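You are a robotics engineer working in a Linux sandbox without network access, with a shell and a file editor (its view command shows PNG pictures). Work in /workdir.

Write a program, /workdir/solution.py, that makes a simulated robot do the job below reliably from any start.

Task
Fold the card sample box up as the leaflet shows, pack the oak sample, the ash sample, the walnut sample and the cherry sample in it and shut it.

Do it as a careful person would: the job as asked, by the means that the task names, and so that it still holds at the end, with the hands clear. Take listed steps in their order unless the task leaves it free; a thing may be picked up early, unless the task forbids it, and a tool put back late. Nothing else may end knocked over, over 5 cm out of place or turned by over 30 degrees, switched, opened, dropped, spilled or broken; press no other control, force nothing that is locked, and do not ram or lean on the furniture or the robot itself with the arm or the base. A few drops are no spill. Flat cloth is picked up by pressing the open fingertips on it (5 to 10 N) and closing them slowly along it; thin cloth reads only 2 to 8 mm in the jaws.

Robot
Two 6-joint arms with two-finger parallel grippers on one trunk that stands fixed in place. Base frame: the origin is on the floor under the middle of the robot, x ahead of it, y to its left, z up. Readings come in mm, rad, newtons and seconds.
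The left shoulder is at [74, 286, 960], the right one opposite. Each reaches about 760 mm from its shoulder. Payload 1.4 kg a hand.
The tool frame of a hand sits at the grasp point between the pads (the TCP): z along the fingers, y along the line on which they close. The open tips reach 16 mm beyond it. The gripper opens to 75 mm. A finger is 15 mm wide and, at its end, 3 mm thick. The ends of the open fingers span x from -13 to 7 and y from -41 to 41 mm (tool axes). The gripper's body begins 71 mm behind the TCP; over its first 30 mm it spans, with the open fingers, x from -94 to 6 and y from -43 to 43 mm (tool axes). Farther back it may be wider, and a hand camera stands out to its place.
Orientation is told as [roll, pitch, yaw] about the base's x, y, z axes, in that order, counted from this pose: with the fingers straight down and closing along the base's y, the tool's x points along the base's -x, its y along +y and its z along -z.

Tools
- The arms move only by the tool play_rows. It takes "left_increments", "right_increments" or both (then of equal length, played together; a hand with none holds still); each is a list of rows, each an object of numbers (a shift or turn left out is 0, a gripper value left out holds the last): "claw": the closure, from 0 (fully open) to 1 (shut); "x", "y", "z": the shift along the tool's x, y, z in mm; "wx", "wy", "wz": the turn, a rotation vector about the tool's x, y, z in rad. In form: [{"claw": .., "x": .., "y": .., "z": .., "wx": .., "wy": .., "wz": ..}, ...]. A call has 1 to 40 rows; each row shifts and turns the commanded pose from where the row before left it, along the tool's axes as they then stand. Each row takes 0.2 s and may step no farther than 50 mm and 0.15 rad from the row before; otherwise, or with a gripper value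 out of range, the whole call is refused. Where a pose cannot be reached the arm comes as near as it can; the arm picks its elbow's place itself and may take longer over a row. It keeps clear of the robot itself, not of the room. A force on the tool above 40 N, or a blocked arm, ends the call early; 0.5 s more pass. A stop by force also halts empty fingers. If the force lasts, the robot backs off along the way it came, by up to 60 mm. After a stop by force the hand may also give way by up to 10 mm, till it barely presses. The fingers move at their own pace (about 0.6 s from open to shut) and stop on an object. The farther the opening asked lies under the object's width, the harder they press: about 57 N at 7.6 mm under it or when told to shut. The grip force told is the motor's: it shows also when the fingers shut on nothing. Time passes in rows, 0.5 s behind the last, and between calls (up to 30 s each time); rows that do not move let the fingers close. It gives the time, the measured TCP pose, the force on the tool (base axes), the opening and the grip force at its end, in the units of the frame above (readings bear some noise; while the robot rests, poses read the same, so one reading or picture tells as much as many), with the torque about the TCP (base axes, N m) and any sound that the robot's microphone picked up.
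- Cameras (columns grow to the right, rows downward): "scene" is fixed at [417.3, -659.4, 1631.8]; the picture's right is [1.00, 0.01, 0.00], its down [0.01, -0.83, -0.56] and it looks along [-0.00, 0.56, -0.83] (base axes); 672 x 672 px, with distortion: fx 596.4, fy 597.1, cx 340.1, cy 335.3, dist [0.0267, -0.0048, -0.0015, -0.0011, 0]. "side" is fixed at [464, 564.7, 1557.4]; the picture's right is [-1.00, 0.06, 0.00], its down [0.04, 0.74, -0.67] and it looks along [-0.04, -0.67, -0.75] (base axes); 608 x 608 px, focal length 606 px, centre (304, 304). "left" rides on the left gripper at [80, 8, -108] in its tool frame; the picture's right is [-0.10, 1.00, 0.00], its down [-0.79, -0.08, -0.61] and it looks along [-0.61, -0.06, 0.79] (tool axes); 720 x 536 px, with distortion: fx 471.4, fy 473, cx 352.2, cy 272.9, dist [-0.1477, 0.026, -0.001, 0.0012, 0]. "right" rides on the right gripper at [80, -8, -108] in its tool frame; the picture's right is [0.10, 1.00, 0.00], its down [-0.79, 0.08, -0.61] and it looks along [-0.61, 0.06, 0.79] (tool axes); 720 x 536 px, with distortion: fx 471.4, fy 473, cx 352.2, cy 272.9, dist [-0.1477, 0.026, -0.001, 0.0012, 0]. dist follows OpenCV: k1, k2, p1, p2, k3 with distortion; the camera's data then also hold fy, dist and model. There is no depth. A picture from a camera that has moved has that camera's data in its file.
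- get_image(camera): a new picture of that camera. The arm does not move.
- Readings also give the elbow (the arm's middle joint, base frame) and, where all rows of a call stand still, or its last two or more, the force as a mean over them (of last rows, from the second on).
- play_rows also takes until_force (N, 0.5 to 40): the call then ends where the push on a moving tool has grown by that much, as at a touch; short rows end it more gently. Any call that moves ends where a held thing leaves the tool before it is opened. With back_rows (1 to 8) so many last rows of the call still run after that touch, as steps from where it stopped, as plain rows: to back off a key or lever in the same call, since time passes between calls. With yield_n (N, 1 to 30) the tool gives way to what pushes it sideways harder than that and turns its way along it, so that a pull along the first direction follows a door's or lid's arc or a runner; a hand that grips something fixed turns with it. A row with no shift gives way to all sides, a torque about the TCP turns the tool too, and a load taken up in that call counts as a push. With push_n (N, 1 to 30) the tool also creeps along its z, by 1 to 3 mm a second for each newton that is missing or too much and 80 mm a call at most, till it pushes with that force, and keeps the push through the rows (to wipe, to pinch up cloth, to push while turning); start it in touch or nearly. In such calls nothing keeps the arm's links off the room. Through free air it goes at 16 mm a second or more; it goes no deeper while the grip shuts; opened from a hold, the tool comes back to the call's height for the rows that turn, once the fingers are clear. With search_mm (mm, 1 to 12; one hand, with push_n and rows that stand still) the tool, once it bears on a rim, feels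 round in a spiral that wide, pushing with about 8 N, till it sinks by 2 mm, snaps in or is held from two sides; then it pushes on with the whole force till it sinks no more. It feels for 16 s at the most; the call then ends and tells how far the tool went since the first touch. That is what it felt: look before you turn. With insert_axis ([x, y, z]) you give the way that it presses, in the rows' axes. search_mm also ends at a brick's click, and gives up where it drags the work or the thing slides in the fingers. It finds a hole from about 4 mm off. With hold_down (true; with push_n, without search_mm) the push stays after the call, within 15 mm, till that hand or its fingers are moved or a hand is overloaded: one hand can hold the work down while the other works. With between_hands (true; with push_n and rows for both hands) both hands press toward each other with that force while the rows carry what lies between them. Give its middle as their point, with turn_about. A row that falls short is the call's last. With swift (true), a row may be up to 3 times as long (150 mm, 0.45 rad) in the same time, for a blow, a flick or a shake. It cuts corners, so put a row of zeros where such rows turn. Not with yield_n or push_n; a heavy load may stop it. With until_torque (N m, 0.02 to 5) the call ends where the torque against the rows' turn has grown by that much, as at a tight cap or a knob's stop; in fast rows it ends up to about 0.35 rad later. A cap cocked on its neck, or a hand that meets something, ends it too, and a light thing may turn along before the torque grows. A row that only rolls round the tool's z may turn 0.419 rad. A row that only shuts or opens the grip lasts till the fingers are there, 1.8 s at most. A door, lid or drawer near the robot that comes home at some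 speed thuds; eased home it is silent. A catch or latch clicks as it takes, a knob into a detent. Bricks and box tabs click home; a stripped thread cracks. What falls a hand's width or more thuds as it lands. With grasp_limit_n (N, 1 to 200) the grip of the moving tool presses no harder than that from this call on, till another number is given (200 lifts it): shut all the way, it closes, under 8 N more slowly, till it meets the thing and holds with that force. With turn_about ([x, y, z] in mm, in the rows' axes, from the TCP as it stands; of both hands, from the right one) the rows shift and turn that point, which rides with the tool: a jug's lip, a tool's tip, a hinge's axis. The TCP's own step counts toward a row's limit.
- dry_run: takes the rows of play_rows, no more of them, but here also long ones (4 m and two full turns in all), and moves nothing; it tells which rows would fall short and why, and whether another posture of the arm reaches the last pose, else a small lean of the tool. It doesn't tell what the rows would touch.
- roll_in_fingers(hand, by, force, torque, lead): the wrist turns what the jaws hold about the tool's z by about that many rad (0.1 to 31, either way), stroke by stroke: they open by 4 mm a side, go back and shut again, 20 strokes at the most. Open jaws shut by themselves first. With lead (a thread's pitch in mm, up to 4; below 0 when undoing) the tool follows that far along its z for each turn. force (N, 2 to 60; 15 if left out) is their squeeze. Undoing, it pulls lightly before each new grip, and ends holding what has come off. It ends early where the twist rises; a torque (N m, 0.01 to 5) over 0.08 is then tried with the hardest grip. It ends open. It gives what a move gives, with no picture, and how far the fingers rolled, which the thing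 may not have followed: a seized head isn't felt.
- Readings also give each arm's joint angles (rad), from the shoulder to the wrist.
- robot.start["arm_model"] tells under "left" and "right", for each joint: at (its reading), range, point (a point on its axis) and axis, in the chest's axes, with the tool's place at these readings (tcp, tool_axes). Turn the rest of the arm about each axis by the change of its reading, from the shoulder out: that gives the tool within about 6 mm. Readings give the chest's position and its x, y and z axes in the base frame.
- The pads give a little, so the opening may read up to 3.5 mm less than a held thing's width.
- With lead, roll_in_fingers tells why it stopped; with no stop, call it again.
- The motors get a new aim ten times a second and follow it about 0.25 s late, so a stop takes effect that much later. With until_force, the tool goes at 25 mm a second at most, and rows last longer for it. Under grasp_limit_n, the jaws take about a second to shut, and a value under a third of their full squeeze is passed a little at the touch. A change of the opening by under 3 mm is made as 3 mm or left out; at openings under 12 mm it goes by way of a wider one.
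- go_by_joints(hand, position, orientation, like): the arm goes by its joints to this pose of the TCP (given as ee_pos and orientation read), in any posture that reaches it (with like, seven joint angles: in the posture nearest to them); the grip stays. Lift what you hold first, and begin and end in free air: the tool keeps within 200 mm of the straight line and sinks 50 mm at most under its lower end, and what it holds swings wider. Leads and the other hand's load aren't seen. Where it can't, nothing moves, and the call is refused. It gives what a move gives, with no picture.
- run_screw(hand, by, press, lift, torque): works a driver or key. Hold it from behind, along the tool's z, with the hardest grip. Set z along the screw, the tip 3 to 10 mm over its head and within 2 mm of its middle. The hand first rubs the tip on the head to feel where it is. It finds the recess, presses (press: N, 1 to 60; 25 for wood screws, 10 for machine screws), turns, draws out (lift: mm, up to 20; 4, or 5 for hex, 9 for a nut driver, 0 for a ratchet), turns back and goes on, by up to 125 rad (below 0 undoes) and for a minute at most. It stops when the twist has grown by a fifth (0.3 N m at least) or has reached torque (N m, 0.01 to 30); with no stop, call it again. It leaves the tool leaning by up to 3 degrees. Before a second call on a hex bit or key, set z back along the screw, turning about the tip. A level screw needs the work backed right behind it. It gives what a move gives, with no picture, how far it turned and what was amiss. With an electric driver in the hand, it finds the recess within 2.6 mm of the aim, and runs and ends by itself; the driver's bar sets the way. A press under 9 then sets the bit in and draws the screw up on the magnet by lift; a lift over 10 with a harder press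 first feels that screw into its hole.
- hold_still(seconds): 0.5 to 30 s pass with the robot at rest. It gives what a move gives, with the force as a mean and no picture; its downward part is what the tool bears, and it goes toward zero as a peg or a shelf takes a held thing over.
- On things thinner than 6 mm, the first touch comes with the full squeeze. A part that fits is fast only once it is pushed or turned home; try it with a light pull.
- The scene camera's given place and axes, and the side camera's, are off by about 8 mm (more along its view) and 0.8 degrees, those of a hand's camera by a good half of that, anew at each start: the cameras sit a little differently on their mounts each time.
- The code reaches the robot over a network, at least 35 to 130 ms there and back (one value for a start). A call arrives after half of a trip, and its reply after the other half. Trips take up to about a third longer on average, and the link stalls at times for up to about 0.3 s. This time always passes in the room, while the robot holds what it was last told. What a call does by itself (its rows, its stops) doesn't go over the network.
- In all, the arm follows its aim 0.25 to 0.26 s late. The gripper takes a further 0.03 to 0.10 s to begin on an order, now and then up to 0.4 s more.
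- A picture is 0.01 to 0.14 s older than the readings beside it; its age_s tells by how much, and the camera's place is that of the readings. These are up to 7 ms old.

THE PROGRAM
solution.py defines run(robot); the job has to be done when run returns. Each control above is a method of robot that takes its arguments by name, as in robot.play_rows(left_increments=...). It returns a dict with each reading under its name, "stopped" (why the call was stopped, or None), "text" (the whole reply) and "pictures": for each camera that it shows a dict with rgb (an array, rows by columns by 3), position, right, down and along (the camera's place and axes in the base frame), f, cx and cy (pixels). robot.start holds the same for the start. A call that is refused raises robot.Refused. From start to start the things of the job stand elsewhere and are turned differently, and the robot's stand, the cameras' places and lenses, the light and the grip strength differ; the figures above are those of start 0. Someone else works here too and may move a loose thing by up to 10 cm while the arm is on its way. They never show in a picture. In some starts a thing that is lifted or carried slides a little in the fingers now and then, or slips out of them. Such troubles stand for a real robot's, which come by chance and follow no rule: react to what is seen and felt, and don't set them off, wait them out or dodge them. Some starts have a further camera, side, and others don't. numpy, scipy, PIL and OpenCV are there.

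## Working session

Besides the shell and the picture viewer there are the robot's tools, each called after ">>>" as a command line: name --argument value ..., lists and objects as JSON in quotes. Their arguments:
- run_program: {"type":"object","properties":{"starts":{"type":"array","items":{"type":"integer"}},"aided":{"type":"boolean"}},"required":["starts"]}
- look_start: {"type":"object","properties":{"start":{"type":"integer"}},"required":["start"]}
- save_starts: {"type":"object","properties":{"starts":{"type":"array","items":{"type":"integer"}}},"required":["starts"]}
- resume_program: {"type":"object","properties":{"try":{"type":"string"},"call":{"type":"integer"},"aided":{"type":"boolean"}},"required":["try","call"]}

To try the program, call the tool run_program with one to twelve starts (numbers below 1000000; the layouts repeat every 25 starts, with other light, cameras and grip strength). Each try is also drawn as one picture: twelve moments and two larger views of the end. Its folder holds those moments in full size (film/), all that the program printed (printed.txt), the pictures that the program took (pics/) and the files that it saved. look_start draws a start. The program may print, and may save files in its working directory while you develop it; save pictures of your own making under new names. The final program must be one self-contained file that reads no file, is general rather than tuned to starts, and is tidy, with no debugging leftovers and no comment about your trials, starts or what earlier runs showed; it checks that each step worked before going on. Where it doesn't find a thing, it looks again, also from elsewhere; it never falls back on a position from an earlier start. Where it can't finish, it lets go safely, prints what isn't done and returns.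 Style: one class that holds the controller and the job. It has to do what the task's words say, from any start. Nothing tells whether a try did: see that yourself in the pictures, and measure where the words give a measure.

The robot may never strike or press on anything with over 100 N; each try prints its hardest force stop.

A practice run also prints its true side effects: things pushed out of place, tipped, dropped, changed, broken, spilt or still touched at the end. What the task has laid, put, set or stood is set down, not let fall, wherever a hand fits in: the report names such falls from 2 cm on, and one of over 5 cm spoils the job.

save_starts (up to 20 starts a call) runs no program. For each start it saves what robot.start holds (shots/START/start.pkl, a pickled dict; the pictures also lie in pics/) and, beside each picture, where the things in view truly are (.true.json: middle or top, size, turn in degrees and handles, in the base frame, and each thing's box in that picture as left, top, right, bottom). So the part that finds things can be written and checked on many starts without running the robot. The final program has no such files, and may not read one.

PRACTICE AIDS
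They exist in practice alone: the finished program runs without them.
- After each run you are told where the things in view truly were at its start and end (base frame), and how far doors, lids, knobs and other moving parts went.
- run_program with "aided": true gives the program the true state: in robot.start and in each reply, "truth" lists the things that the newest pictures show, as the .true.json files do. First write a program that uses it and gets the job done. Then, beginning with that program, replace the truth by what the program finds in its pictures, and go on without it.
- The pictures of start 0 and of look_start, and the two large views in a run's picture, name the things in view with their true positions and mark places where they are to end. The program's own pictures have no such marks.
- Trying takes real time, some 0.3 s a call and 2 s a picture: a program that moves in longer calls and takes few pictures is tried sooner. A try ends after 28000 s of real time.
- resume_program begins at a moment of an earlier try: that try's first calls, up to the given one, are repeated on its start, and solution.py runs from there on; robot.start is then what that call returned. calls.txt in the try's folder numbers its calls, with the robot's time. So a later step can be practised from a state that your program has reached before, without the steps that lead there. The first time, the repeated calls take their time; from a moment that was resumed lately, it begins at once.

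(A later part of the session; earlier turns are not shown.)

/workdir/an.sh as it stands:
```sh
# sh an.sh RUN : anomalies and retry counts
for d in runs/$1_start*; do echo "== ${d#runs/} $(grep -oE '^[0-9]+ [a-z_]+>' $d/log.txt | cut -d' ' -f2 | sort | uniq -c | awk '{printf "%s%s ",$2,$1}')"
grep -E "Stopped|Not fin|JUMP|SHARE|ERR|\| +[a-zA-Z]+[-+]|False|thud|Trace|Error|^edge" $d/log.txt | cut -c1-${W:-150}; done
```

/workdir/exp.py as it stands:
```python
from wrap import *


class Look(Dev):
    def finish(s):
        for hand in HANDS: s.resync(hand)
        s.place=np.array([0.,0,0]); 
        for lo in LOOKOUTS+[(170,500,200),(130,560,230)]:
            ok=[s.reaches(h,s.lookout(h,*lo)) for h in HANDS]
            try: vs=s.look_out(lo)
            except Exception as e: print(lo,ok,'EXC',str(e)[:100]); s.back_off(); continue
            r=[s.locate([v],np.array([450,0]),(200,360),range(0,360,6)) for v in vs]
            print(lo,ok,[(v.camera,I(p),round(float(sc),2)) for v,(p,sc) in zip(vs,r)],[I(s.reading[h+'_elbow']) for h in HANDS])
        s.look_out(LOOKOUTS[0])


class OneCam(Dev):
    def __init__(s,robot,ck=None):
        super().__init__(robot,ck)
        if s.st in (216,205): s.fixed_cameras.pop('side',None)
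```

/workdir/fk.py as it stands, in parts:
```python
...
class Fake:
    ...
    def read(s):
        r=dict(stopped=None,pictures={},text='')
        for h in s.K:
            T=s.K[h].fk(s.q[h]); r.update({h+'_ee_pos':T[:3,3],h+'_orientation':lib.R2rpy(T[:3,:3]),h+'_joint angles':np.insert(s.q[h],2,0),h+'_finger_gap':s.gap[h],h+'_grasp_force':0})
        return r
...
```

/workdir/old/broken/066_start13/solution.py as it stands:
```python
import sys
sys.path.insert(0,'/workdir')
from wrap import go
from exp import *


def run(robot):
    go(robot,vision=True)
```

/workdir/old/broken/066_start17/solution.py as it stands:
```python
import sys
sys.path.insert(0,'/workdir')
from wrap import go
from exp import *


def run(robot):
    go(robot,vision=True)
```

>>> run_program --starts '[216,205,33,229,41,210]' --aided true

```text
start 216: the program ran to its end; ended at 2027 s after 1226 calls; force stops 0; side effects: none; picture: runs/076_start216/film.png
truly, at the start (base frame, mm): card sample box middle [461.0, -120.0, 741.0], turned 138.0 degrees; oak sample middle [391.0, -466.0, 748.0], turned 53.0 degrees; card sample box inside top [460.0, -121.0, 743.0], turned 138.0 degrees; ash sample middle [557.0, -433.0, 748.0], turned -152.0 degrees; walnut sample middle [355.0, 116.0, 748.0], turned 178.0 degrees; cherry sample middle [472.0, 186.0, 748.0], turned -127.0 degrees; card sample box lid middle [329.0, -265.0, 741.0], turned to -0.0 degrees (shut 90.0, open 0.0); card sample box left lid wing middle [405.0, -338.0, 741.0], turned to 0.0 degrees (shut 90.0, open 0.0); card sample box lid flap middle [267.0, -332.0, 741.0], turned to 0.0 degrees (shut 90.0, open 0.0); card sample box back wall middle [393.0, -194.0, 741.0], turned to -0.0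 degrees (shut 90.0, open 0.0); card sample box right lid wing middle [249.0, -196.0, 741.0], turned to 0.0 degrees (shut 90.0, open 0.0); card sample box left back ear middle [479.0, -272.0, 741.0], turned to 0.0 degrees (shut 90.0, open 0.0); card sample box right side middle [375.0, -42.0, 741.0], turned to 0.0 degrees (shut 90.0, open 0.0); card sample box right back ear middle [308.0, -116.0, 741.0], turned to 0.0 degrees (shut 90.0, open 0.0); card sample box right front ear middle [444.0, 34.0, 741.0], turned to -0.0 degrees (shut 90.0, open 0.0); card sample box left side middle [546.0, -198.0, 741.0], turned to 0.0 degrees (shut 90.0, open 0.0)
truly, at the end (base frame, mm): card sample box middle [395.0, 86.0, 741.0], turned 174.0 degrees; oak sample middle [430.0, 52.0, 751.0], turned 85.0 degrees; ash sample middle [354.0, 57.0, 751.0], turned -95.0 degrees; walnut sample middle [359.0, 113.0, 751.0], turned 84.0 degrees; card sample box wall top middle [403.0, 159.0, 790.0], turned to 86.4 degrees (shut 90.0, open 0.0); card sample box front wall middle [403.0, 162.0, 766.0], turned to 89.4 degrees (shut 90.0, open 0.0); card sample box inner wall middle [402.0, 155.0, 766.0], turned to 92.7 degrees (shut 90.0, open 0.0); card sample box lid flap middle [402.0, 151.0, 763.0], turned to 84.7 degrees (shut 90.0, open 0.0); card sample box left front ear middle [465.0, 153.0, 766.0], turned to 89.6 degrees (shut 90.0, open 0.0); card sample box back wall middle [388.0, 8.0, 766.0], turned to 87.5 degrees (shut 90.0, open 0.0); card sample box lid middle [395.0, 79.0, 786.0], turned to 95.0 degrees (shut 90.0, open 0.0); card sample box right back ear middle [324.0, 19.0, 766.0], turned to 89.4 degrees (shut 90.0, open 0.0); card sample box left back ear middle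 [452.0, 6.0, 766.0], turned to 89.4 degrees (shut 90.0, open 0.0); card sample box right side middle [304.0, 95.0, 766.0], turned to 89.7 degrees (shut 90.0, open 0.0); card sample box right lid wing middle [309.0, 89.0, 768.0], turned to 92.3 degrees (shut 90.0, open 0.0); card sample box left lid wing middle [481.0, 72.0, 768.0], turned to 93.0 degrees (shut 90.0, open 0.0)
truly, parts that move: card sample box lid turns from 90 (shut) to 0 (open) degrees: -0 at the start, -0.2 to 95.1 on the way, 95 at the end; card sample box left lid wing turns from 90 (shut) to 0 (open) degrees: 0 at the start, 0 to 171.1 on the way, 93 at the end; card sample box lid flap turns from 90 (shut) to 0 (open) degrees: 0 at the start, 0 to 112 on the way, 84.7 at the end; card sample box back wall turns from 90 (shut) to 0 (open) degrees: -0 at the start, -0.1 to 90.5 on the way, 87.5 at the end; card sample box right lid wing turns from 90 (shut) to 0 (open) degrees: 0 at the start, 0 to 168.4 on the way, 92.3 at the end; card sample box left back ear turns from 90 (shut) to 0 (open) degrees: 0 at the start, -17.2 to 156.5 on the way, 89.4 at the end; card sample box right side turns from 90 (shut) to 0 (open) degrees: 0 at the start, 0 to 152.9 on the way, 89.7 at the end; card sample box right back ear turns from 90 (shut) to 0 (open) degrees: 0 at the start, -49.1 to 160.7 on the way, 89.4 at the end
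shutting the box

start 205: the program ran to its end; ended at 2198 s after 1291 calls; force stops 0; side effects: none; picture: runs/076_start205/film.png
truly, at the start (base frame, mm): card sample box middle [461.0, -126.0, 741.0], turned -27.0 degrees; oak sample middle [586.0, -473.0, 748.0], turned 112.0 degrees; card sample box inside top [462.0, -125.0, 743.0], turned -27.0 degrees; ash sample middle [533.0, -374.0, 748.0], turned 38.0 degrees; walnut sample middle [405.0, 203.0, 748.0], turned 171.0 degrees; cherry sample middle [630.0, 284.0, 748.0], turned -57.0 degrees; card sample box left back ear middle [403.0, 15.0, 741.0], turned to 0.0 degrees (shut 90.0, open 0.0); card sample box left side middle [358.0, -74.0, 741.0], turned to 0.0 degrees (shut 90.0, open 0.0); card sample box left lid wing middle [457.0, 99.0, 741.0], turned to 0.0 degrees (shut 90.0, open 0.0); card sample box left front ear middle [312.0, -166.0, 741.0], turned to -0.0 degrees (shut 90.0, open 0.0); card sample box back wall middle [507.0, -36.0, 741.0], turned to -0.0 degrees (shut 90.0, open 0.0); card sample box lid middle [550.0, 49.0, 741.0], turned to 0.0 degrees (shut 90.0, open 0.0); card sample box front wall middle [416.0, -216.0, 741.0], turned to -0.0 degrees (shut 90.0, open 0.0); card sample box wall top middle [404.0, -241.0, 741.0], turned to -0.0 degrees (shut 90.0, open 0.0); card sample box inner wall middle [392.0, -265.0, 741.0], turned to 0.0 degrees (shut 90.0, open 0.0); card sample box lid flap middle [591.0, 131.0, 741.0], turned to 0.0 degrees (shut 90.0, open 0.0)
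truly, at the end (base frame, mm): card sample box middle [394.0, -111.0, 741.0], turned 4.0 degrees; oak sample middle [434.0, -134.0, 751.0], turned 95.0 degrees; card sample box inside top [393.0, -110.0, 743.0], turned 4.0 degrees; ash sample middle [356.0, -139.0, 751.0], turned 94.0 degrees; walnut sample middle [351.0, -81.0, 751.0], turned 93.0 degrees; cherry sample middle [428.0, -78.0, 751.0], turned -87.0 degrees; card sample box wall top middle [399.0, -185.0, 790.0], turned to 87.3 degrees (shut 90.0, open 0.0); card sample box front wall middle [399.0, -188.0, 766.0], turned to 89.4 degrees (shut 90.0, open 0.0); card sample box inner wall middle [398.0, -181.0, 766.0], turned to 91.8 degrees (shut 90.0, open 0.0); card sample box left front ear middle [336.0, -189.0, 766.0], turned to 89.6 degrees (shut 90.0, open 0.0); card sample box lid flap middle [398.0, -176.0, 763.0], turned to 84.7 degrees (shut 90.0, open 0.0); card sample box right front ear middle [461.0, -180.0, 766.0], turned to 89.6 degrees (shut 90.0, open 0.0); card sample box lid middle [393.0, -104.0, 786.0], turned to 95.0 degrees (shut 90.0, open 0.0); card sample box left side middle [302.0, -118.0, 766.0], turned to 89.7 degrees (shut 90.0, open 0.0); card sample box left lid wing middle [308.0, -112.0, 768.0], turned to 96.1 degrees (shut 90.0, open 0.0); card sample box back wall middle [388.0, -34.0, 766.0], turned to 87.6 degrees (shut 90.0, open 0.0)
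truly, parts that move: card sample box left back ear turns from 90 (shut) to 0 (open) degrees: 0 at the start, -34.5 to 162.1 on the way, 89.5 at the end; card sample box left side turns from 90 (shut) to 0 (open) degrees: 0 at the start, 0 to 148.6 on the way, 89.7 at the end; card sample box left lid wing turns from 90 (shut) to 0 (open) degrees: 0 at the start, 0 to 171.8 on the way, 96.1 at the end; card sample box left front ear turns from 90 (shut) to 0 (open) degrees: -0 at the start, -34.5 to 159.3 on the way, 89.6 at the end; card sample box back wall turns from 90 (shut) to 0 (open) degrees: -0 at the start, -0.1 to 90.5 on the way, 87.6 at the end; card sample box lid turns from 90 (shut) to 0 (open) degrees: 0 at the start, -0.2 to 95.1 on the way, 95 at the end; card sample box front wall turns from 90 (shut) to 0 (open) degrees: -0 at the start, -0.1 to 90.6 on the way, 89.4 at the end; card sample box wall top turns from 90 (shut) to 0 (open) degrees: -0 at the start, -0.5 to 89.4 on the way, 87.3 at the end
shutting the box

start 33: the program ran to its end; ended at 2085 s after 1316 calls; force stops 0; side effects: none; picture: runs/076_start33/film.png
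truly, at the start (base frame, mm): card sample box middle [514.0, 74.0, 741.0], turned 151.0 degrees; oak sample middle [516.0, -287.0, 748.0], turned -34.0 degrees; card sample box inside top [513.0, 72.0, 743.0], turned 151.0 degrees; ash sample middle [433.0, -335.0, 748.0], turned -87.0 degrees; walnut sample middle [417.0, 335.0, 748.0], turned -153.0 degrees; cherry sample middle [633.0, 371.0, 748.0], turned 82.0 degrees; card sample box right lid wing middle [326.0, -51.0, 741.0], turned to 0.0 degrees (shut 90.0, open 0.0); card sample box right side middle [413.0, 129.0, 741.0], turned to 0.0 degrees (shut 90.0, open 0.0); card sample box lid middle [420.0, -98.0, 741.0], turned to 0.0 degrees (shut 90.0, open 0.0); card sample box right front ear middle [462.0, 219.0, 741.0], turned to -0.0 degrees (shut 90.0, open 0.0); card sample box lid flap middle [376.0, -178.0, 741.0], turned to 0.0 degrees (shut 90.0, open 0.0); card sample box right back ear middle [365.0, 41.0, 741.0], turned to 0.0 degrees (shut 90.0, open 0.0); card sample box back wall middle [466.0, -15.0, 741.0], turned to -0.0 degrees (shut 90.0, open 0.0); card sample box left lid wing middle [511.0, -152.0, 741.0], turned to 0.0 degrees (shut 90.0, open 0.0); card sample box front wall middle [562.0, 162.0, 741.0], turned to -0.0 degrees (shut 90.0, open 0.0); card sample box wall top middle [576.0, 186.0, 741.0], turned to -0.0 degrees (shut 90.0, open 0.0)
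truly, at the end (base frame, mm): card sample box middle [398.0, 112.0, 741.0], turned 179.0 degrees; card sample box wall top middle [399.0, 185.0, 790.0], turned to 87.7 degrees (shut 90.0, open 0.0); card sample box front wall middle [400.0, 189.0, 766.0], turned to 89.4 degrees (shut 90.0, open 0.0); card sample box inner wall middle [399.0, 181.0, 766.0], turned to 91.4 degrees (shut 90.0, open 0.0); card sample box right front ear middle [337.0, 186.0, 766.0], turned to 89.6 degrees (shut 90.0, open 0.0); card sample box lid middle [398.0, 105.0, 786.0], turned to 95.1 degrees (shut 90.0, open 0.0); card sample box right side middle [307.0, 113.0, 766.0], turned to 89.7 degrees (shut 90.0, open 0.0); card sample box right lid wing middle [312.0, 108.0, 768.0], turned to 92.6 degrees (shut 90.0, open 0.0); card sample box left lid wing middle [483.0, 105.0, 768.0], turned to 95.2 degrees (shut 90.0, open 0.0); card sample box left side middle [490.0, 110.0, 766.0], turned to 89.7 degrees (shut 90.0, open 0.0); card sample box back wall middle [397.0, 34.0, 766.0], turned to 87.6 degrees (shut 90.0, open 0.0)
truly, parts that move: card sample box right lid wing turns from 90 (shut) to 0 (open) degrees: 0 at the start, 0 to 167 on the way, 92.6 at the end; card sample box right side turns from 90 (shut) to 0 (open) degrees: 0 at the start, 0 to 145.7 on the way, 89.7 at the end; card sample box lid turns from 90 (shut) to 0 (open) degrees: 0 at the start, -0.3 to 95.1 on the way, 95.1 at the end; card sample box right front ear turns from 90 (shut) to 0 (open) degrees: -0 at the start, -25.3 to 167.1 on the way, 89.6 at the end; card sample box lid flap turns from 90 (shut) to 0 (open) degrees: 0 at the start, 0 to 116.2 on the way, 84.6 at the end; card sample box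 right back ear turns from 90 (shut) to 0 (open) degrees: 0 at the start, -25.3 to 160.4 on the way, 89.5 at the end; card sample box back wall turns from 90 (shut) to 0 (open) degrees: -0 at the start, -4.1 to 90.5 on the way, 87.6 at the end; card sample box left lid wing turns from 90 (shut) to 0 (open) degrees: 0 at the start, 0 to 172 on the way, 95.2 at the end
shutting the box

start 229: the program ran to its end; ended at 1919 s after 1172 calls; force stops 0; side effects: none; picture: runs/076_start229/film.png
truly, at the start (base frame, mm): card sample box middle [487.0, 102.0, 741.0], turned 168.0 degrees; oak sample middle [598.0, -271.0, 748.0], turned 45.0 degrees; card sample box inside top [486.0, 100.0, 743.0], turned 168.0 degrees; ash sample middle [300.0, -210.0, 748.0], turned 28.0 degrees; walnut sample middle [392.0, 334.0, 748.0], turned 158.0 degrees; cherry sample middle [515.0, 566.0, 748.0], turned -171.0 degrees; card sample box right lid wing middle [342.0, -71.0, 741.0], turned to 0.0 degrees (shut 90.0, open 0.0); card sample box right back ear middle [353.0, 28.0, 741.0], turned to 0.0 degrees (shut 90.0, open 0.0); card sample box right front ear middle [395.0, 226.0, 741.0], turned to -0.0 degrees (shut 90.0, open 0.0); card sample box lid middle [445.0, -90.0, 741.0], turned to 0.0 degrees (shut 90.0, open 0.0); card sample box right side middle [373.0, 126.0, 741.0], turned to 0.0 degrees (shut 90.0, open 0.0); card sample box back wall middle [465.0, 3.0, 741.0], turned to -0.0 degrees (shut 90.0, open 0.0); card sample box lid flap middle [426.0, -179.0, 741.0], turned to 0.0 degrees (shut 90.0, open 0.0); card sample box front wall middle [508.0, 200.0, 741.0], turned to -0.0 degrees (shut 90.0, open 0.0); card sample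 box wall top middle [514.0, 227.0, 741.0], turned to -0.0 degrees (shut 90.0, open 0.0); card sample box inner wall middle [519.0, 253.0, 741.0], turned to 0.0 degrees (shut 90.0, open 0.0)
truly, at the end (base frame, mm): card sample box middle [393.0, 100.0, 741.0], turned 174.0 degrees; card sample box wall top middle [401.0, 174.0, 790.0], turned to 87.9 degrees (shut 90.0, open 0.0); card sample box front wall middle [402.0, 177.0, 766.0], turned to 89.4 degrees (shut 90.0, open 0.0); card sample box inner wall middle [401.0, 170.0, 766.0], turned to 91.3 degrees (shut 90.0, open 0.0); card sample box lid middle [393.0, 93.0, 786.0], turned to 95.1 degrees (shut 90.0, open 0.0); card sample box right side middle [302.0, 110.0, 766.0], turned to 89.7 degrees (shut 90.0, open 0.0); card sample box right lid wing middle [308.0, 105.0, 768.0], turned to 95.2 degrees (shut 90.0, open 0.0); card sample box back wall middle [385.0, 23.0, 766.0], turned to 87.5 degrees (shut 90.0, open 0.0); card sample box left side middle [485.0, 91.0, 766.0], turned to 89.7 degrees (shut 90.0, open 0.0)
truly, parts that move: card sample box right lid wing turns from 90 (shut) to 0 (open) degrees: 0 at the start, 0 to 168.4 on the way, 95.2 at the end; card sample box right back ear turns from 90 (shut) to 0 (open) degrees: 0 at the start, -14.4 to 155.4 on the way, 89.5 at the end; card sample box right front ear turns from 90 (shut) to 0 (open) degrees: -0 at the start, -14.4 to 160.8 on the way, 89.6 at the end; card sample box lid turns from 90 (shut) to 0 (open) degrees: 0 at the start, -0.3 to 95.1 on the way, 95.1 at the end; card sample box right side turns from 90 (shut) to 0 (open) degrees: 0 at the start, 0 to 141.7 on the way, 89.7 at the end; card sample box back wall turns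 from 90 (shut) to 0 (open) degrees: -0 at the start, -0.1 to 90.5 on the way, 87.5 at the end; card sample box lid flap turns from 90 (shut) to 0 (open) degrees: 0 at the start, 0 to 107.1 on the way, 84.6 at the end; card sample box front wall turns from 90 (shut) to 0 (open) degrees: -0 at the start, -0.1 to 90.8 on the way, 89.4 at the end
shutting the box

start 41: the program ran to its end; ended at 1977 s after 1215 calls; force stops 0; side effects: none; picture: runs/076_start41/film.png
truly, at the start (base frame, mm): card sample box middle [461.0, -120.0, 741.0], turned 138.0 degrees; oak sample middle [391.0, -466.0, 748.0], turned 53.0 degrees; card sample box inside top [460.0, -121.0, 743.0], turned 138.0 degrees; ash sample middle [557.0, -433.0, 748.0], turned -152.0 degrees; walnut sample middle [355.0, 116.0, 748.0], turned 178.0 degrees; cherry sample middle [472.0, 186.0, 748.0], turned -127.0 degrees; card sample box lid middle [329.0, -265.0, 741.0], turned to -0.0 degrees (shut 90.0, open 0.0); card sample box right lid wing middle [249.0, -196.0, 741.0], turned to 0.0 degrees (shut 90.0, open 0.0); card sample box back wall middle [393.0, -194.0, 741.0], turned to -0.0 degrees (shut 90.0, open 0.0); card sample box lid flap middle [267.0, -332.0, 741.0], turned to 0.0 degrees (shut 90.0, open 0.0); card sample box right side middle [375.0, -42.0, 741.0], turned to 0.0 degrees (shut 90.0, open 0.0); card sample box right back ear middle [308.0, -116.0, 741.0], turned to 0.0 degrees (shut 90.0, open 0.0); card sample box left lid wing middle [405.0, -338.0, 741.0], turned to 0.0 degrees (shut 90.0, open 0.0); card sample box left back ear middle [479.0, -272.0, 741.0], turned to 0.0 degrees (shut 90.0, open 0.0); card sample box right front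 ear middle [444.0, 34.0, 741.0], turned to -0.0 degrees (shut 90.0, open 0.0); card sample box left side middle [546.0, -198.0, 741.0], turned to 0.0 degrees (shut 90.0, open 0.0)
truly, at the end (base frame, mm): card sample box middle [391.0, 110.0, 741.0], turned 176.0 degrees; card sample box wall top middle [395.0, 184.0, 790.0], turned to 87.8 degrees (shut 90.0, open 0.0); card sample box front wall middle [396.0, 187.0, 766.0], turned to 89.4 degrees (shut 90.0, open 0.0); card sample box inner wall middle [395.0, 180.0, 766.0], turned to 91.3 degrees (shut 90.0, open 0.0); card sample box lid middle [390.0, 103.0, 786.0], turned to 95.0 degrees (shut 90.0, open 0.0); card sample box right side middle [299.0, 117.0, 766.0], turned to 89.7 degrees (shut 90.0, open 0.0); card sample box right lid wing middle [305.0, 111.0, 768.0], turned to 93.8 degrees (shut 90.0, open 0.0); card sample box left side middle [482.0, 104.0, 766.0], turned to 89.7 degrees (shut 90.0, open 0.0); card sample box back wall middle [385.0, 33.0, 766.0], turned to 87.6 degrees (shut 90.0, open 0.0); sample box leaflet middle [799.0, -122.0, 873.0], turned -90.0 degrees
truly, parts that move: card sample box lid turns from 90 (shut) to 0 (open) degrees: -0 at the start, -0.2 to 95.1 on the way, 95 at the end; card sample box right lid wing turns from 90 (shut) to 0 (open) degrees: 0 at the start, 0 to 169.1 on the way, 93.8 at the end; card sample box back wall turns from 90 (shut) to 0 (open) degrees: -0 at the start, -0.1 to 90.5 on the way, 87.6 at the end; card sample box lid flap turns from 90 (shut) to 0 (open) degrees: 0 at the start, 0 to 113.3 on the way, 84.7 at the end; card sample box right side turns from 90 (shut) to 0 (open) degrees: 0 at the start, 0 to 145.8 on the way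, 89.7 at the end; card sample box right back ear turns from 90 (shut) to 0 (open) degrees: 0 at the start, -25.6 to 155 on the way, 89.4 at the end; card sample box left lid wing turns from 90 (shut) to 0 (open) degrees: 0 at the start, 0 to 172 on the way, 97 at the end; card sample box left back ear turns from 90 (shut) to 0 (open) degrees: 0 at the start, -18.7 to 156.9 on the way, 89.4 at the end
shutting the box

start 210: the program ran to its end; ended at 1971 s after 1191 calls; force stops 0; side effects: none; picture: runs/076_start210/film.png
truly, at the start (base frame, mm): card sample box middle [463.0, -30.0, 741.0], turned -14.0 degrees; oak sample middle [412.0, -383.0, 748.0], turned -138.0 degrees; card sample box inside top [463.0, -28.0, 743.0], turned -14.0 degrees; ash sample middle [717.0, -310.0, 748.0], turned 111.0 degrees; walnut sample middle [605.0, 448.0, 748.0], turned -19.0 degrees; cherry sample middle [465.0, 336.0, 748.0], turned -115.0 degrees; card sample box left back ear middle [375.0, 96.0, 741.0], turned to 0.0 degrees (shut 90.0, open 0.0); card sample box left front ear middle [326.0, -101.0, 741.0], turned to -0.0 degrees (shut 90.0, open 0.0); card sample box inner wall middle [425.0, -180.0, 741.0], turned to 0.0 degrees (shut 90.0, open 0.0); card sample box wall top middle [431.0, -154.0, 741.0], turned to -0.0 degrees (shut 90.0, open 0.0); card sample box front wall middle [438.0, -127.0, 741.0], turned to -0.0 degrees (shut 90.0, open 0.0); card sample box left side middle [351.0, -1.0, 741.0], turned to 0.0 degrees (shut 90.0, open 0.0); card sample box left lid wing middle [409.0, 189.0, 741.0], turned to 0.0 degrees (shut 90.0, open 0.0); card sample box back wall middle [487.0, 68.0, 741.0], turned to -0.0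 degrees (shut 90.0, open 0.0); card sample box right front ear middle [550.0, -157.0, 741.0], turned to -0.0 degrees (shut 90.0, open 0.0); card sample box lid middle [511.0, 161.0, 741.0], turned to 0.0 degrees (shut 90.0, open 0.0)
truly, at the end (base frame, mm): card sample box middle [394.0, -111.0, 741.0], turned 5.0 degrees; card sample box wall top middle [400.0, -184.0, 790.0], turned to 88.5 degrees (shut 90.0, open 0.0); card sample box front wall middle [400.0, -187.0, 766.0], turned to 89.4 degrees (shut 90.0, open 0.0); card sample box inner wall middle [399.0, -180.0, 766.0], turned to 90.7 degrees (shut 90.0, open 0.0); card sample box lid middle [393.0, -103.0, 786.0], turned to 95.0 degrees (shut 90.0, open 0.0); card sample box left side middle [303.0, -118.0, 766.0], turned to 89.7 degrees (shut 90.0, open 0.0); card sample box left lid wing middle [308.0, -112.0, 768.0], turned to 93.9 degrees (shut 90.0, open 0.0); card sample box right lid wing middle [480.0, -99.0, 768.0], turned to 90.5 degrees (shut 90.0, open 0.0); card sample box right side middle [485.0, -103.0, 766.0], turned to 89.7 degrees (shut 90.0, open 0.0); card sample box back wall middle [388.0, -33.0, 766.0], turned to 87.5 degrees (shut 90.0, open 0.0)
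truly, parts that move: card sample box left back ear turns from 90 (shut) to 0 (open) degrees: 0 at the start, -30.7 to 165 on the way, 89.5 at the end; card sample box left front ear turns from 90 (shut) to 0 (open) degrees: -0 at the start, -30.7 to 163.4 on the way, 89.6 at the end; card sample box inner wall turns from 90 (shut) to 0 (open) degrees: 0 at the start, 0 to 129.6 on the way, 90.7 at the end; card sample box wall top turns from 90 (shut) to 0 (open) degrees: -0 at the start, -0.5 to 89.4 on the way, 88.5 at the end; card sample box front wall turns from 90 (shut) to 0 (open) degrees: -0 at the start, -0.1 to 90.7 on the way, 89.4 at the end; card sample box left side turns from 90 (shut) to 0 (open) degrees: 0 at the start, 0 to 147.7 on the way, 89.7 at the end; card sample box left lid wing turns from 90 (shut) to 0 (open) degrees: 0 at the start, 0 to 169.4 on the way, 93.9 at the end; card sample box back wall turns from 90 (shut) to 0 (open) degrees: -0 at the start, -3.1 to 90.5 on the way, 87.5 at the end
shutting the box
```

```bash
cd /workdir && cp final.py solution.py && W=110 sh an.sh 076 | grep -vE "\| ERR \[[^]]*\] *$" ; tail -qn 2 runs/076_start*/log.txt | cut -c1-100
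```

```text
== 076_start205 break_back>1 fold_ear>5 fold_flap>1 fold_side>2 fold_wing>4 lock_front>1 pinch>8 raise_back>1 raise_front>1 right_side>2 shut>1 slide>4 transfer>6 
edge trusted ['scene'] 3
edge 309 home [425,-115,93]
edge trusted ['scene'] 6
679 raise_front> [8,-3,2] fw=50 iw=58 | wt+6 iw-7
734 lock_front> [8,-2,2] fw=89 wt=88 iw=91 fs=89 ns=89 nfe=90 | wt-8 ffe-5 nfe-6
755 pinch> [8,-2,2] Fw=16 | nbe-6
775 pinch> [8,0,2] flap=17 | nbe-6
813 fold_wing> [12,3,3] Fw=89 | nbe-5
835 slide> [7,0,2]  | nbe-6
867 fold_wing> [7,0,2] Fw=98 | nbe-5
907 fold_wing> [3,2,0] Nw=64 | nbe-6
941 fold_wing> [3,3,0] Nw=97 | nbe-6
970 fold_flap> [3,3,0] flap=54 | fbe-6 nbe-7
1004 break_back> [3,4,1] bw=19 flap=47 | fbe-6 nbe-7
1041 raise_back> [2,4,1] bw=38 fbe=85 | lid+5 fbe-6 nbe-7
1069 transfer> [2,4,1]  | fbe-6 nbe-7
1104 transfer> [2,4,1]  | lid+5 fbe-7 nbe-7
Stopped while packing the ash sample: the ash sample is not in the jaws
1133 transfer> [2,4,1]  | lid+5 fbe-6 nbe-7
1169 transfer> [2,4,1]  | lid+6 flap-6 fbe-6 nbe-7
1201 transfer> [2,4,1]  | lid+5 flap-6 fbe-8 nbe-7
1227 transfer> [2,4,1]  | lid+5 flap-6 fbe-8 nbe-8
1291 shut> [3,3,1] bw=88 lid=95 flap=85 fbe=90 nbe=90 | flap-15 fbe-10 nbe-10
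== 076_start210 break_back>1 fold_ear>4 fold_flap>1 fold_side>2 fold_wing>2 lock_front>1 pinch>8 raise_back>1 raise_front>1 right_side>2 shut>1 slide>4 transfer>5 
edge trusted ['scene', 'side'] 4
edge 311 home [427,-115,93]
edge trusted ['scene', 'side'] 4
668 raise_front> [1,0,0] fw=50 iw=57 | wt+11 iw-12
728 lock_front> [1,0,0] fw=89 wt=89 iw=90 fs=89 ns=89 | wt-10
771 pinch> [2,3,0] flap=16 | fbe-5 nbe-5
813 fold_wing> [4,5,1] Fw=91 | fbe-5
856 fold_wing> [4,5,1] Nw=95 | fbe-5 nbe-5
889 fold_flap> [4,5,1] flap=60 | fbe-7 nbe-6
926 break_back> [4,5,2] bw=18 flap=51 | fbe-6 nbe-6
965 raise_back> [3,6,2] bw=39 fbe=85 | fbe-8 nbe-7
   JUMP oak sample [412,-383,748] [362,-413,749] call 969 hover
  S 970 oak 0.87 err [2,0,-1] moved [-55,-32] False
998 transfer> [3,6,2]  | flap-6 fbe-7 nbe-6
1028 transfer> [3,6,2]  | fbe-7 nbe-7
1062 transfer> [3,6,2]  | flap-5 fbe-7 nbe-7
1090 transfer> [3,6,2]  | fbe-9 nbe-7
1123 transfer> [3,6,2]  | fbe-9 nbe-6
1191 shut> [4,4,2] bw=88 lid=95 flap=85 fbe=90 nbe=90 | flap-16 fbe-11 Fw-10 nbe-8 Nw-13
== 076_start216 break_back>1 fold_ear>5 fold_flap>1 fold_side>2 fold_wing>2 lock_front>1 pinch>7 raise_back>1 raise_front>1 right_side>2 shut>1 slide>3 transfer>4 
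edge trusted ['scene'] 6
edge 261 home [420,115,-93]
edge trusted ['scene'] 6
344 pinch> [4,-1,0] fs=16 | fbe-36
387 fold_side> [4,0,0] fs=82 ffe=-3 fbe=-4 | fbe-17
429 fold_side> [5,0,-1] ns=86 nfe=-30 nbe=-30 | fbe-17
746 raise_front> [6,-7,-2] fw=47 iw=59 | wt+18 iw-17
827 lock_front> [4,-20,-3] fw=89 wt=88 iw=91 fs=89 ffe=90 ns=89 | wt-5 iw-6 ffe-6
1018 break_back> [7,-27,-3] bw=18 flap=52 fbe=85 | fbe-6
1055 raise_back> [7,-28,-3] bw=37 | lid+7 fbe-5
1078 transfer> [7,-28,-3]  | bw-5 lid+7 fbe-5
1105 transfer> [7,-28,-3]  | lid+6 fbe-5
   JUMP oak sample [391,-466,748] [451,-502,749] call 1109 hover
  S 1110 oak 0.86 err [-2,-4,0] moved [64,-39] False
1137 transfer> [7,-28,-3]  | lid+5 fbe-6
1165 transfer> [7,-28,-3]  | lid+5 fbe-6
1226 shut> [6,-29,-3] bw=88 lid=95 flap=85 fbe=89 nbe=89 | flap-16 fbe-8 nbe-9 Nw-12
== 076_start229 break_back>1 fold_ear>4 fold_flap>1 fold_side>2 fold_wing>2 lock_front>1 pinch>7 raise_back>1 raise_front>1 right_side>2 shut>1 slide>3 transfer>4 
edge trusted ['scene', 'side'] 8
edge 259 home [418,115,-93]
edge trusted ['scene', 'side'] 8
679 raise_front> [8,0,-4] fw=51 iw=55 | wt+12 iw-13
769 lock_front> [0,-5,-2] fw=89 wt=88 iw=91 fs=89 ffe=90 ns=89 nfe=90 | wt-5 iw-6 ffe-6
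1055 transfer> [5,-11,-3]  | fbe-5
1082 transfer> [5,-11,-3]  | fbe-6
1108 transfer> [4,-11,-3]  | fbe-5
1172 shut> [3,-14,-3] bw=88 lid=95 flap=85 fbe=90 nbe=90 | flap-19 fbe-9 nbe-8
== 076_start33 break_back>1 fold_ear>6 fold_flap>1 fold_side>2 fold_wing>2 lock_front>1 pinch>8 raise_back>1 raise_front>1 right_side>2 shut>1 slide>3 transfer>5 
edge trusted ['side', 'scene'] 8
edge 313 home [429,115,-93]
edge trusted ['side', 'scene'] 8
796 raise_front> [10,4,2] fw=48 iw=58 | wt+7 iw-8
1316 shut> [9,-2,2] bw=88 lid=95 flap=85 fbe=90 | flap-14 Fw-13 Nw-11
== 076_start41 break_back>1 fold_ear>4 fold_flap>1 fold_side>2 fold_wing>2 lock_front>1 pinch>8 raise_back>1 raise_front>1 right_side>2 shut>1 slide>3 transfer>4 
edge trusted ['scene', 'side'] 4
edge 259 home [418,115,-93]
edge trusted ['scene', 'side'] 4
731 raise_front> [5,1,-2] fw=48 iw=59 | wt+7 iw-7
799 lock_front> [3,-2,-2] fw=89 wt=89 iw=90 fs=89 ns=89 | wt-8 fs+8
955 fold_flap> [3,-5,-1] flap=54 | SHARE 0.83 
991 break_back> [4,-6,-1] bw=19 flap=48 fbe=87 | fbe-6 nbe-7
1031 raise_back> [4,-7,-1] bw=38 nbe=85 | fbe-6 nbe-8
1061 transfer> [4,-7,-1]  | fbe-6 nbe-7
1089 transfer> [4,-7,-1]  | fbe-6 nbe-7
1118 transfer> [4,-7,-1]  | fbe-6 nbe-7
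1147 transfer> [4,-7,-1]  | fbe-5 nbe-7
1215 shut> [2,-5,-1] bw=88 lid=95 flap=85 fbe=89 nbe=89 | lid-7 flap-11 fbe-9 nbe-12 Nw-13
The box is folded, packed and shut.
calls 1291 real 2797 s cpu 128 s
The box is folded, packed and shut.
calls 1191 real 2556 s cpu 149 s
The box is folded, packed and shut.
calls 1226 real 2652 s cpu 119 s
The box is folded, packed and shut.
calls 1172 real 2583 s cpu 147 s
The box is folded, packed and shut.
calls 1316 real 2725 s cpu 161 s
The box is folded, packed and shut.
calls 1215 real 2581 s cpu 149 s
```

```bash
cd /workdir && cmp final.py solution.py && cp final.py final_077.py && rm -f final_075.py && awk 'length>120' solution.py | wc -l && grep -nE "open\(|pickle|truth|/workdir|import sys" solution.py; python3 -c "import ast;t=ast.parse(open('solution.py').read());print([n.name for n in t.body if isinstance(n,ast.ClassDef)])"; diff final_072.py solution.py
```

```text
0
['BoxPacker']
58c58
< LOOKOUTS = [(300, 420, 180), (330, 230, 150), (300, 540, 200)]
---
> LOOKOUTS = [(300, 420, 180), (330, 230, 150), (300, 540, 200), (170, 500, 200)]
281a282
>         self.trusted = []
653,654c654,656
<         rays = unit(np.r_[points + 4.5 * outward, points - outward] - eye)
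<         outside, inside = self.first_hits(panels, eye, rays, np.tile(owners, 2))[0].reshape(2, -1) - size(points - eye)
---
>         rays = unit(np.concatenate([points + aside * outward for aside in (4.5, 1.5, -1)]) - eye)
>         beyond = self.first_hits(panels, eye, rays, np.tile(owners, 3))[0].reshape(3, -1) - size(points - eye)
>         outside, inside = beyond[:2].min(0), beyond[2]
744c746
<         if view.camera not in self.card_light:
---
>         if view.camera not in self.card_light and (card > 0.5).any():
746c748
<         lit = np.clip((light - self.card_light[view.camera] + 0.27) / 0.15, -1, 1) * (card > 0.5)
---
>         lit = np.clip((light - self.card_light.get(view.camera, 0) + 0.27) / 0.15, -1, 1) * (card > 0.5)
791c793,804
<         return self.fit(views, (8, 5, 3, 2), (3, 3, 1), camera_spread, loose)[0]
---
>         self.fit(views, (8, 5, 3, 2), (3, 3, 1), camera_spread, loose)
>         return self.agreement(views)
> 
>     def agreement(self, views):
>         """The share of the model's outline that lies on an edge, leaving out what the robot may hide."""
>         panels, agreeing = self.posed(self.place, self.angles), []
>         for view in views:
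>             rim = self.contours(view, panels, PANELS)
>             offset, strength = self.find_edges(view, rim, 2)
>             on_card = view.card[tuple(np.int32(rim.pixels[:, ::-1] - 3 * rim.normals[:, ::-1]).T)] > 0.4
>             agreeing.extend(((strength > 0.3) & (abs(offset) < 1.5))[rim.outer & on_card])
>         return sum(agreeing) / max(len(agreeing), 150)
928c941
<             views = [self.photo(camera) for camera in (*HANDS, 'scene')]
---
>             views = [self.photo(camera) for camera in (*HANDS, *self.trusted)]
931c944
<             if self.track(views, hinges) > 0.62 - 0.06 * attempt:
---
>             if self.track(views, hinges) > 0.73 - 0.04 * attempt:
967,969c980
<                     for view in self.look_out(LOOKOUTS[0]):
<                         if self.register(view) is not None:
<                             self.fixed_cameras[view.camera] = invert(view.told) @ view.pose
---
>                     self.calibrate_fixed_cameras()
972a984,994
> 
>     def calibrate_fixed_cameras(self):
>         """Correct each fixed camera by the blank, from a lookout where the arms leave enough of it in sight."""
>         self.trusted = []
>         for lookout in LOOKOUTS:
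>             for view in self.look_out(lookout):
>                 if view.camera not in self.trusted and self.register(view) is not None and self.agreement([view]) > 0.8:
>                     self.fixed_cameras[view.camera] = invert(view.told) @ view.pose
>                     self.trusted.append(view.camera)
>             if len(self.trusted) == len(self.fixed_cameras):
>                 return
```

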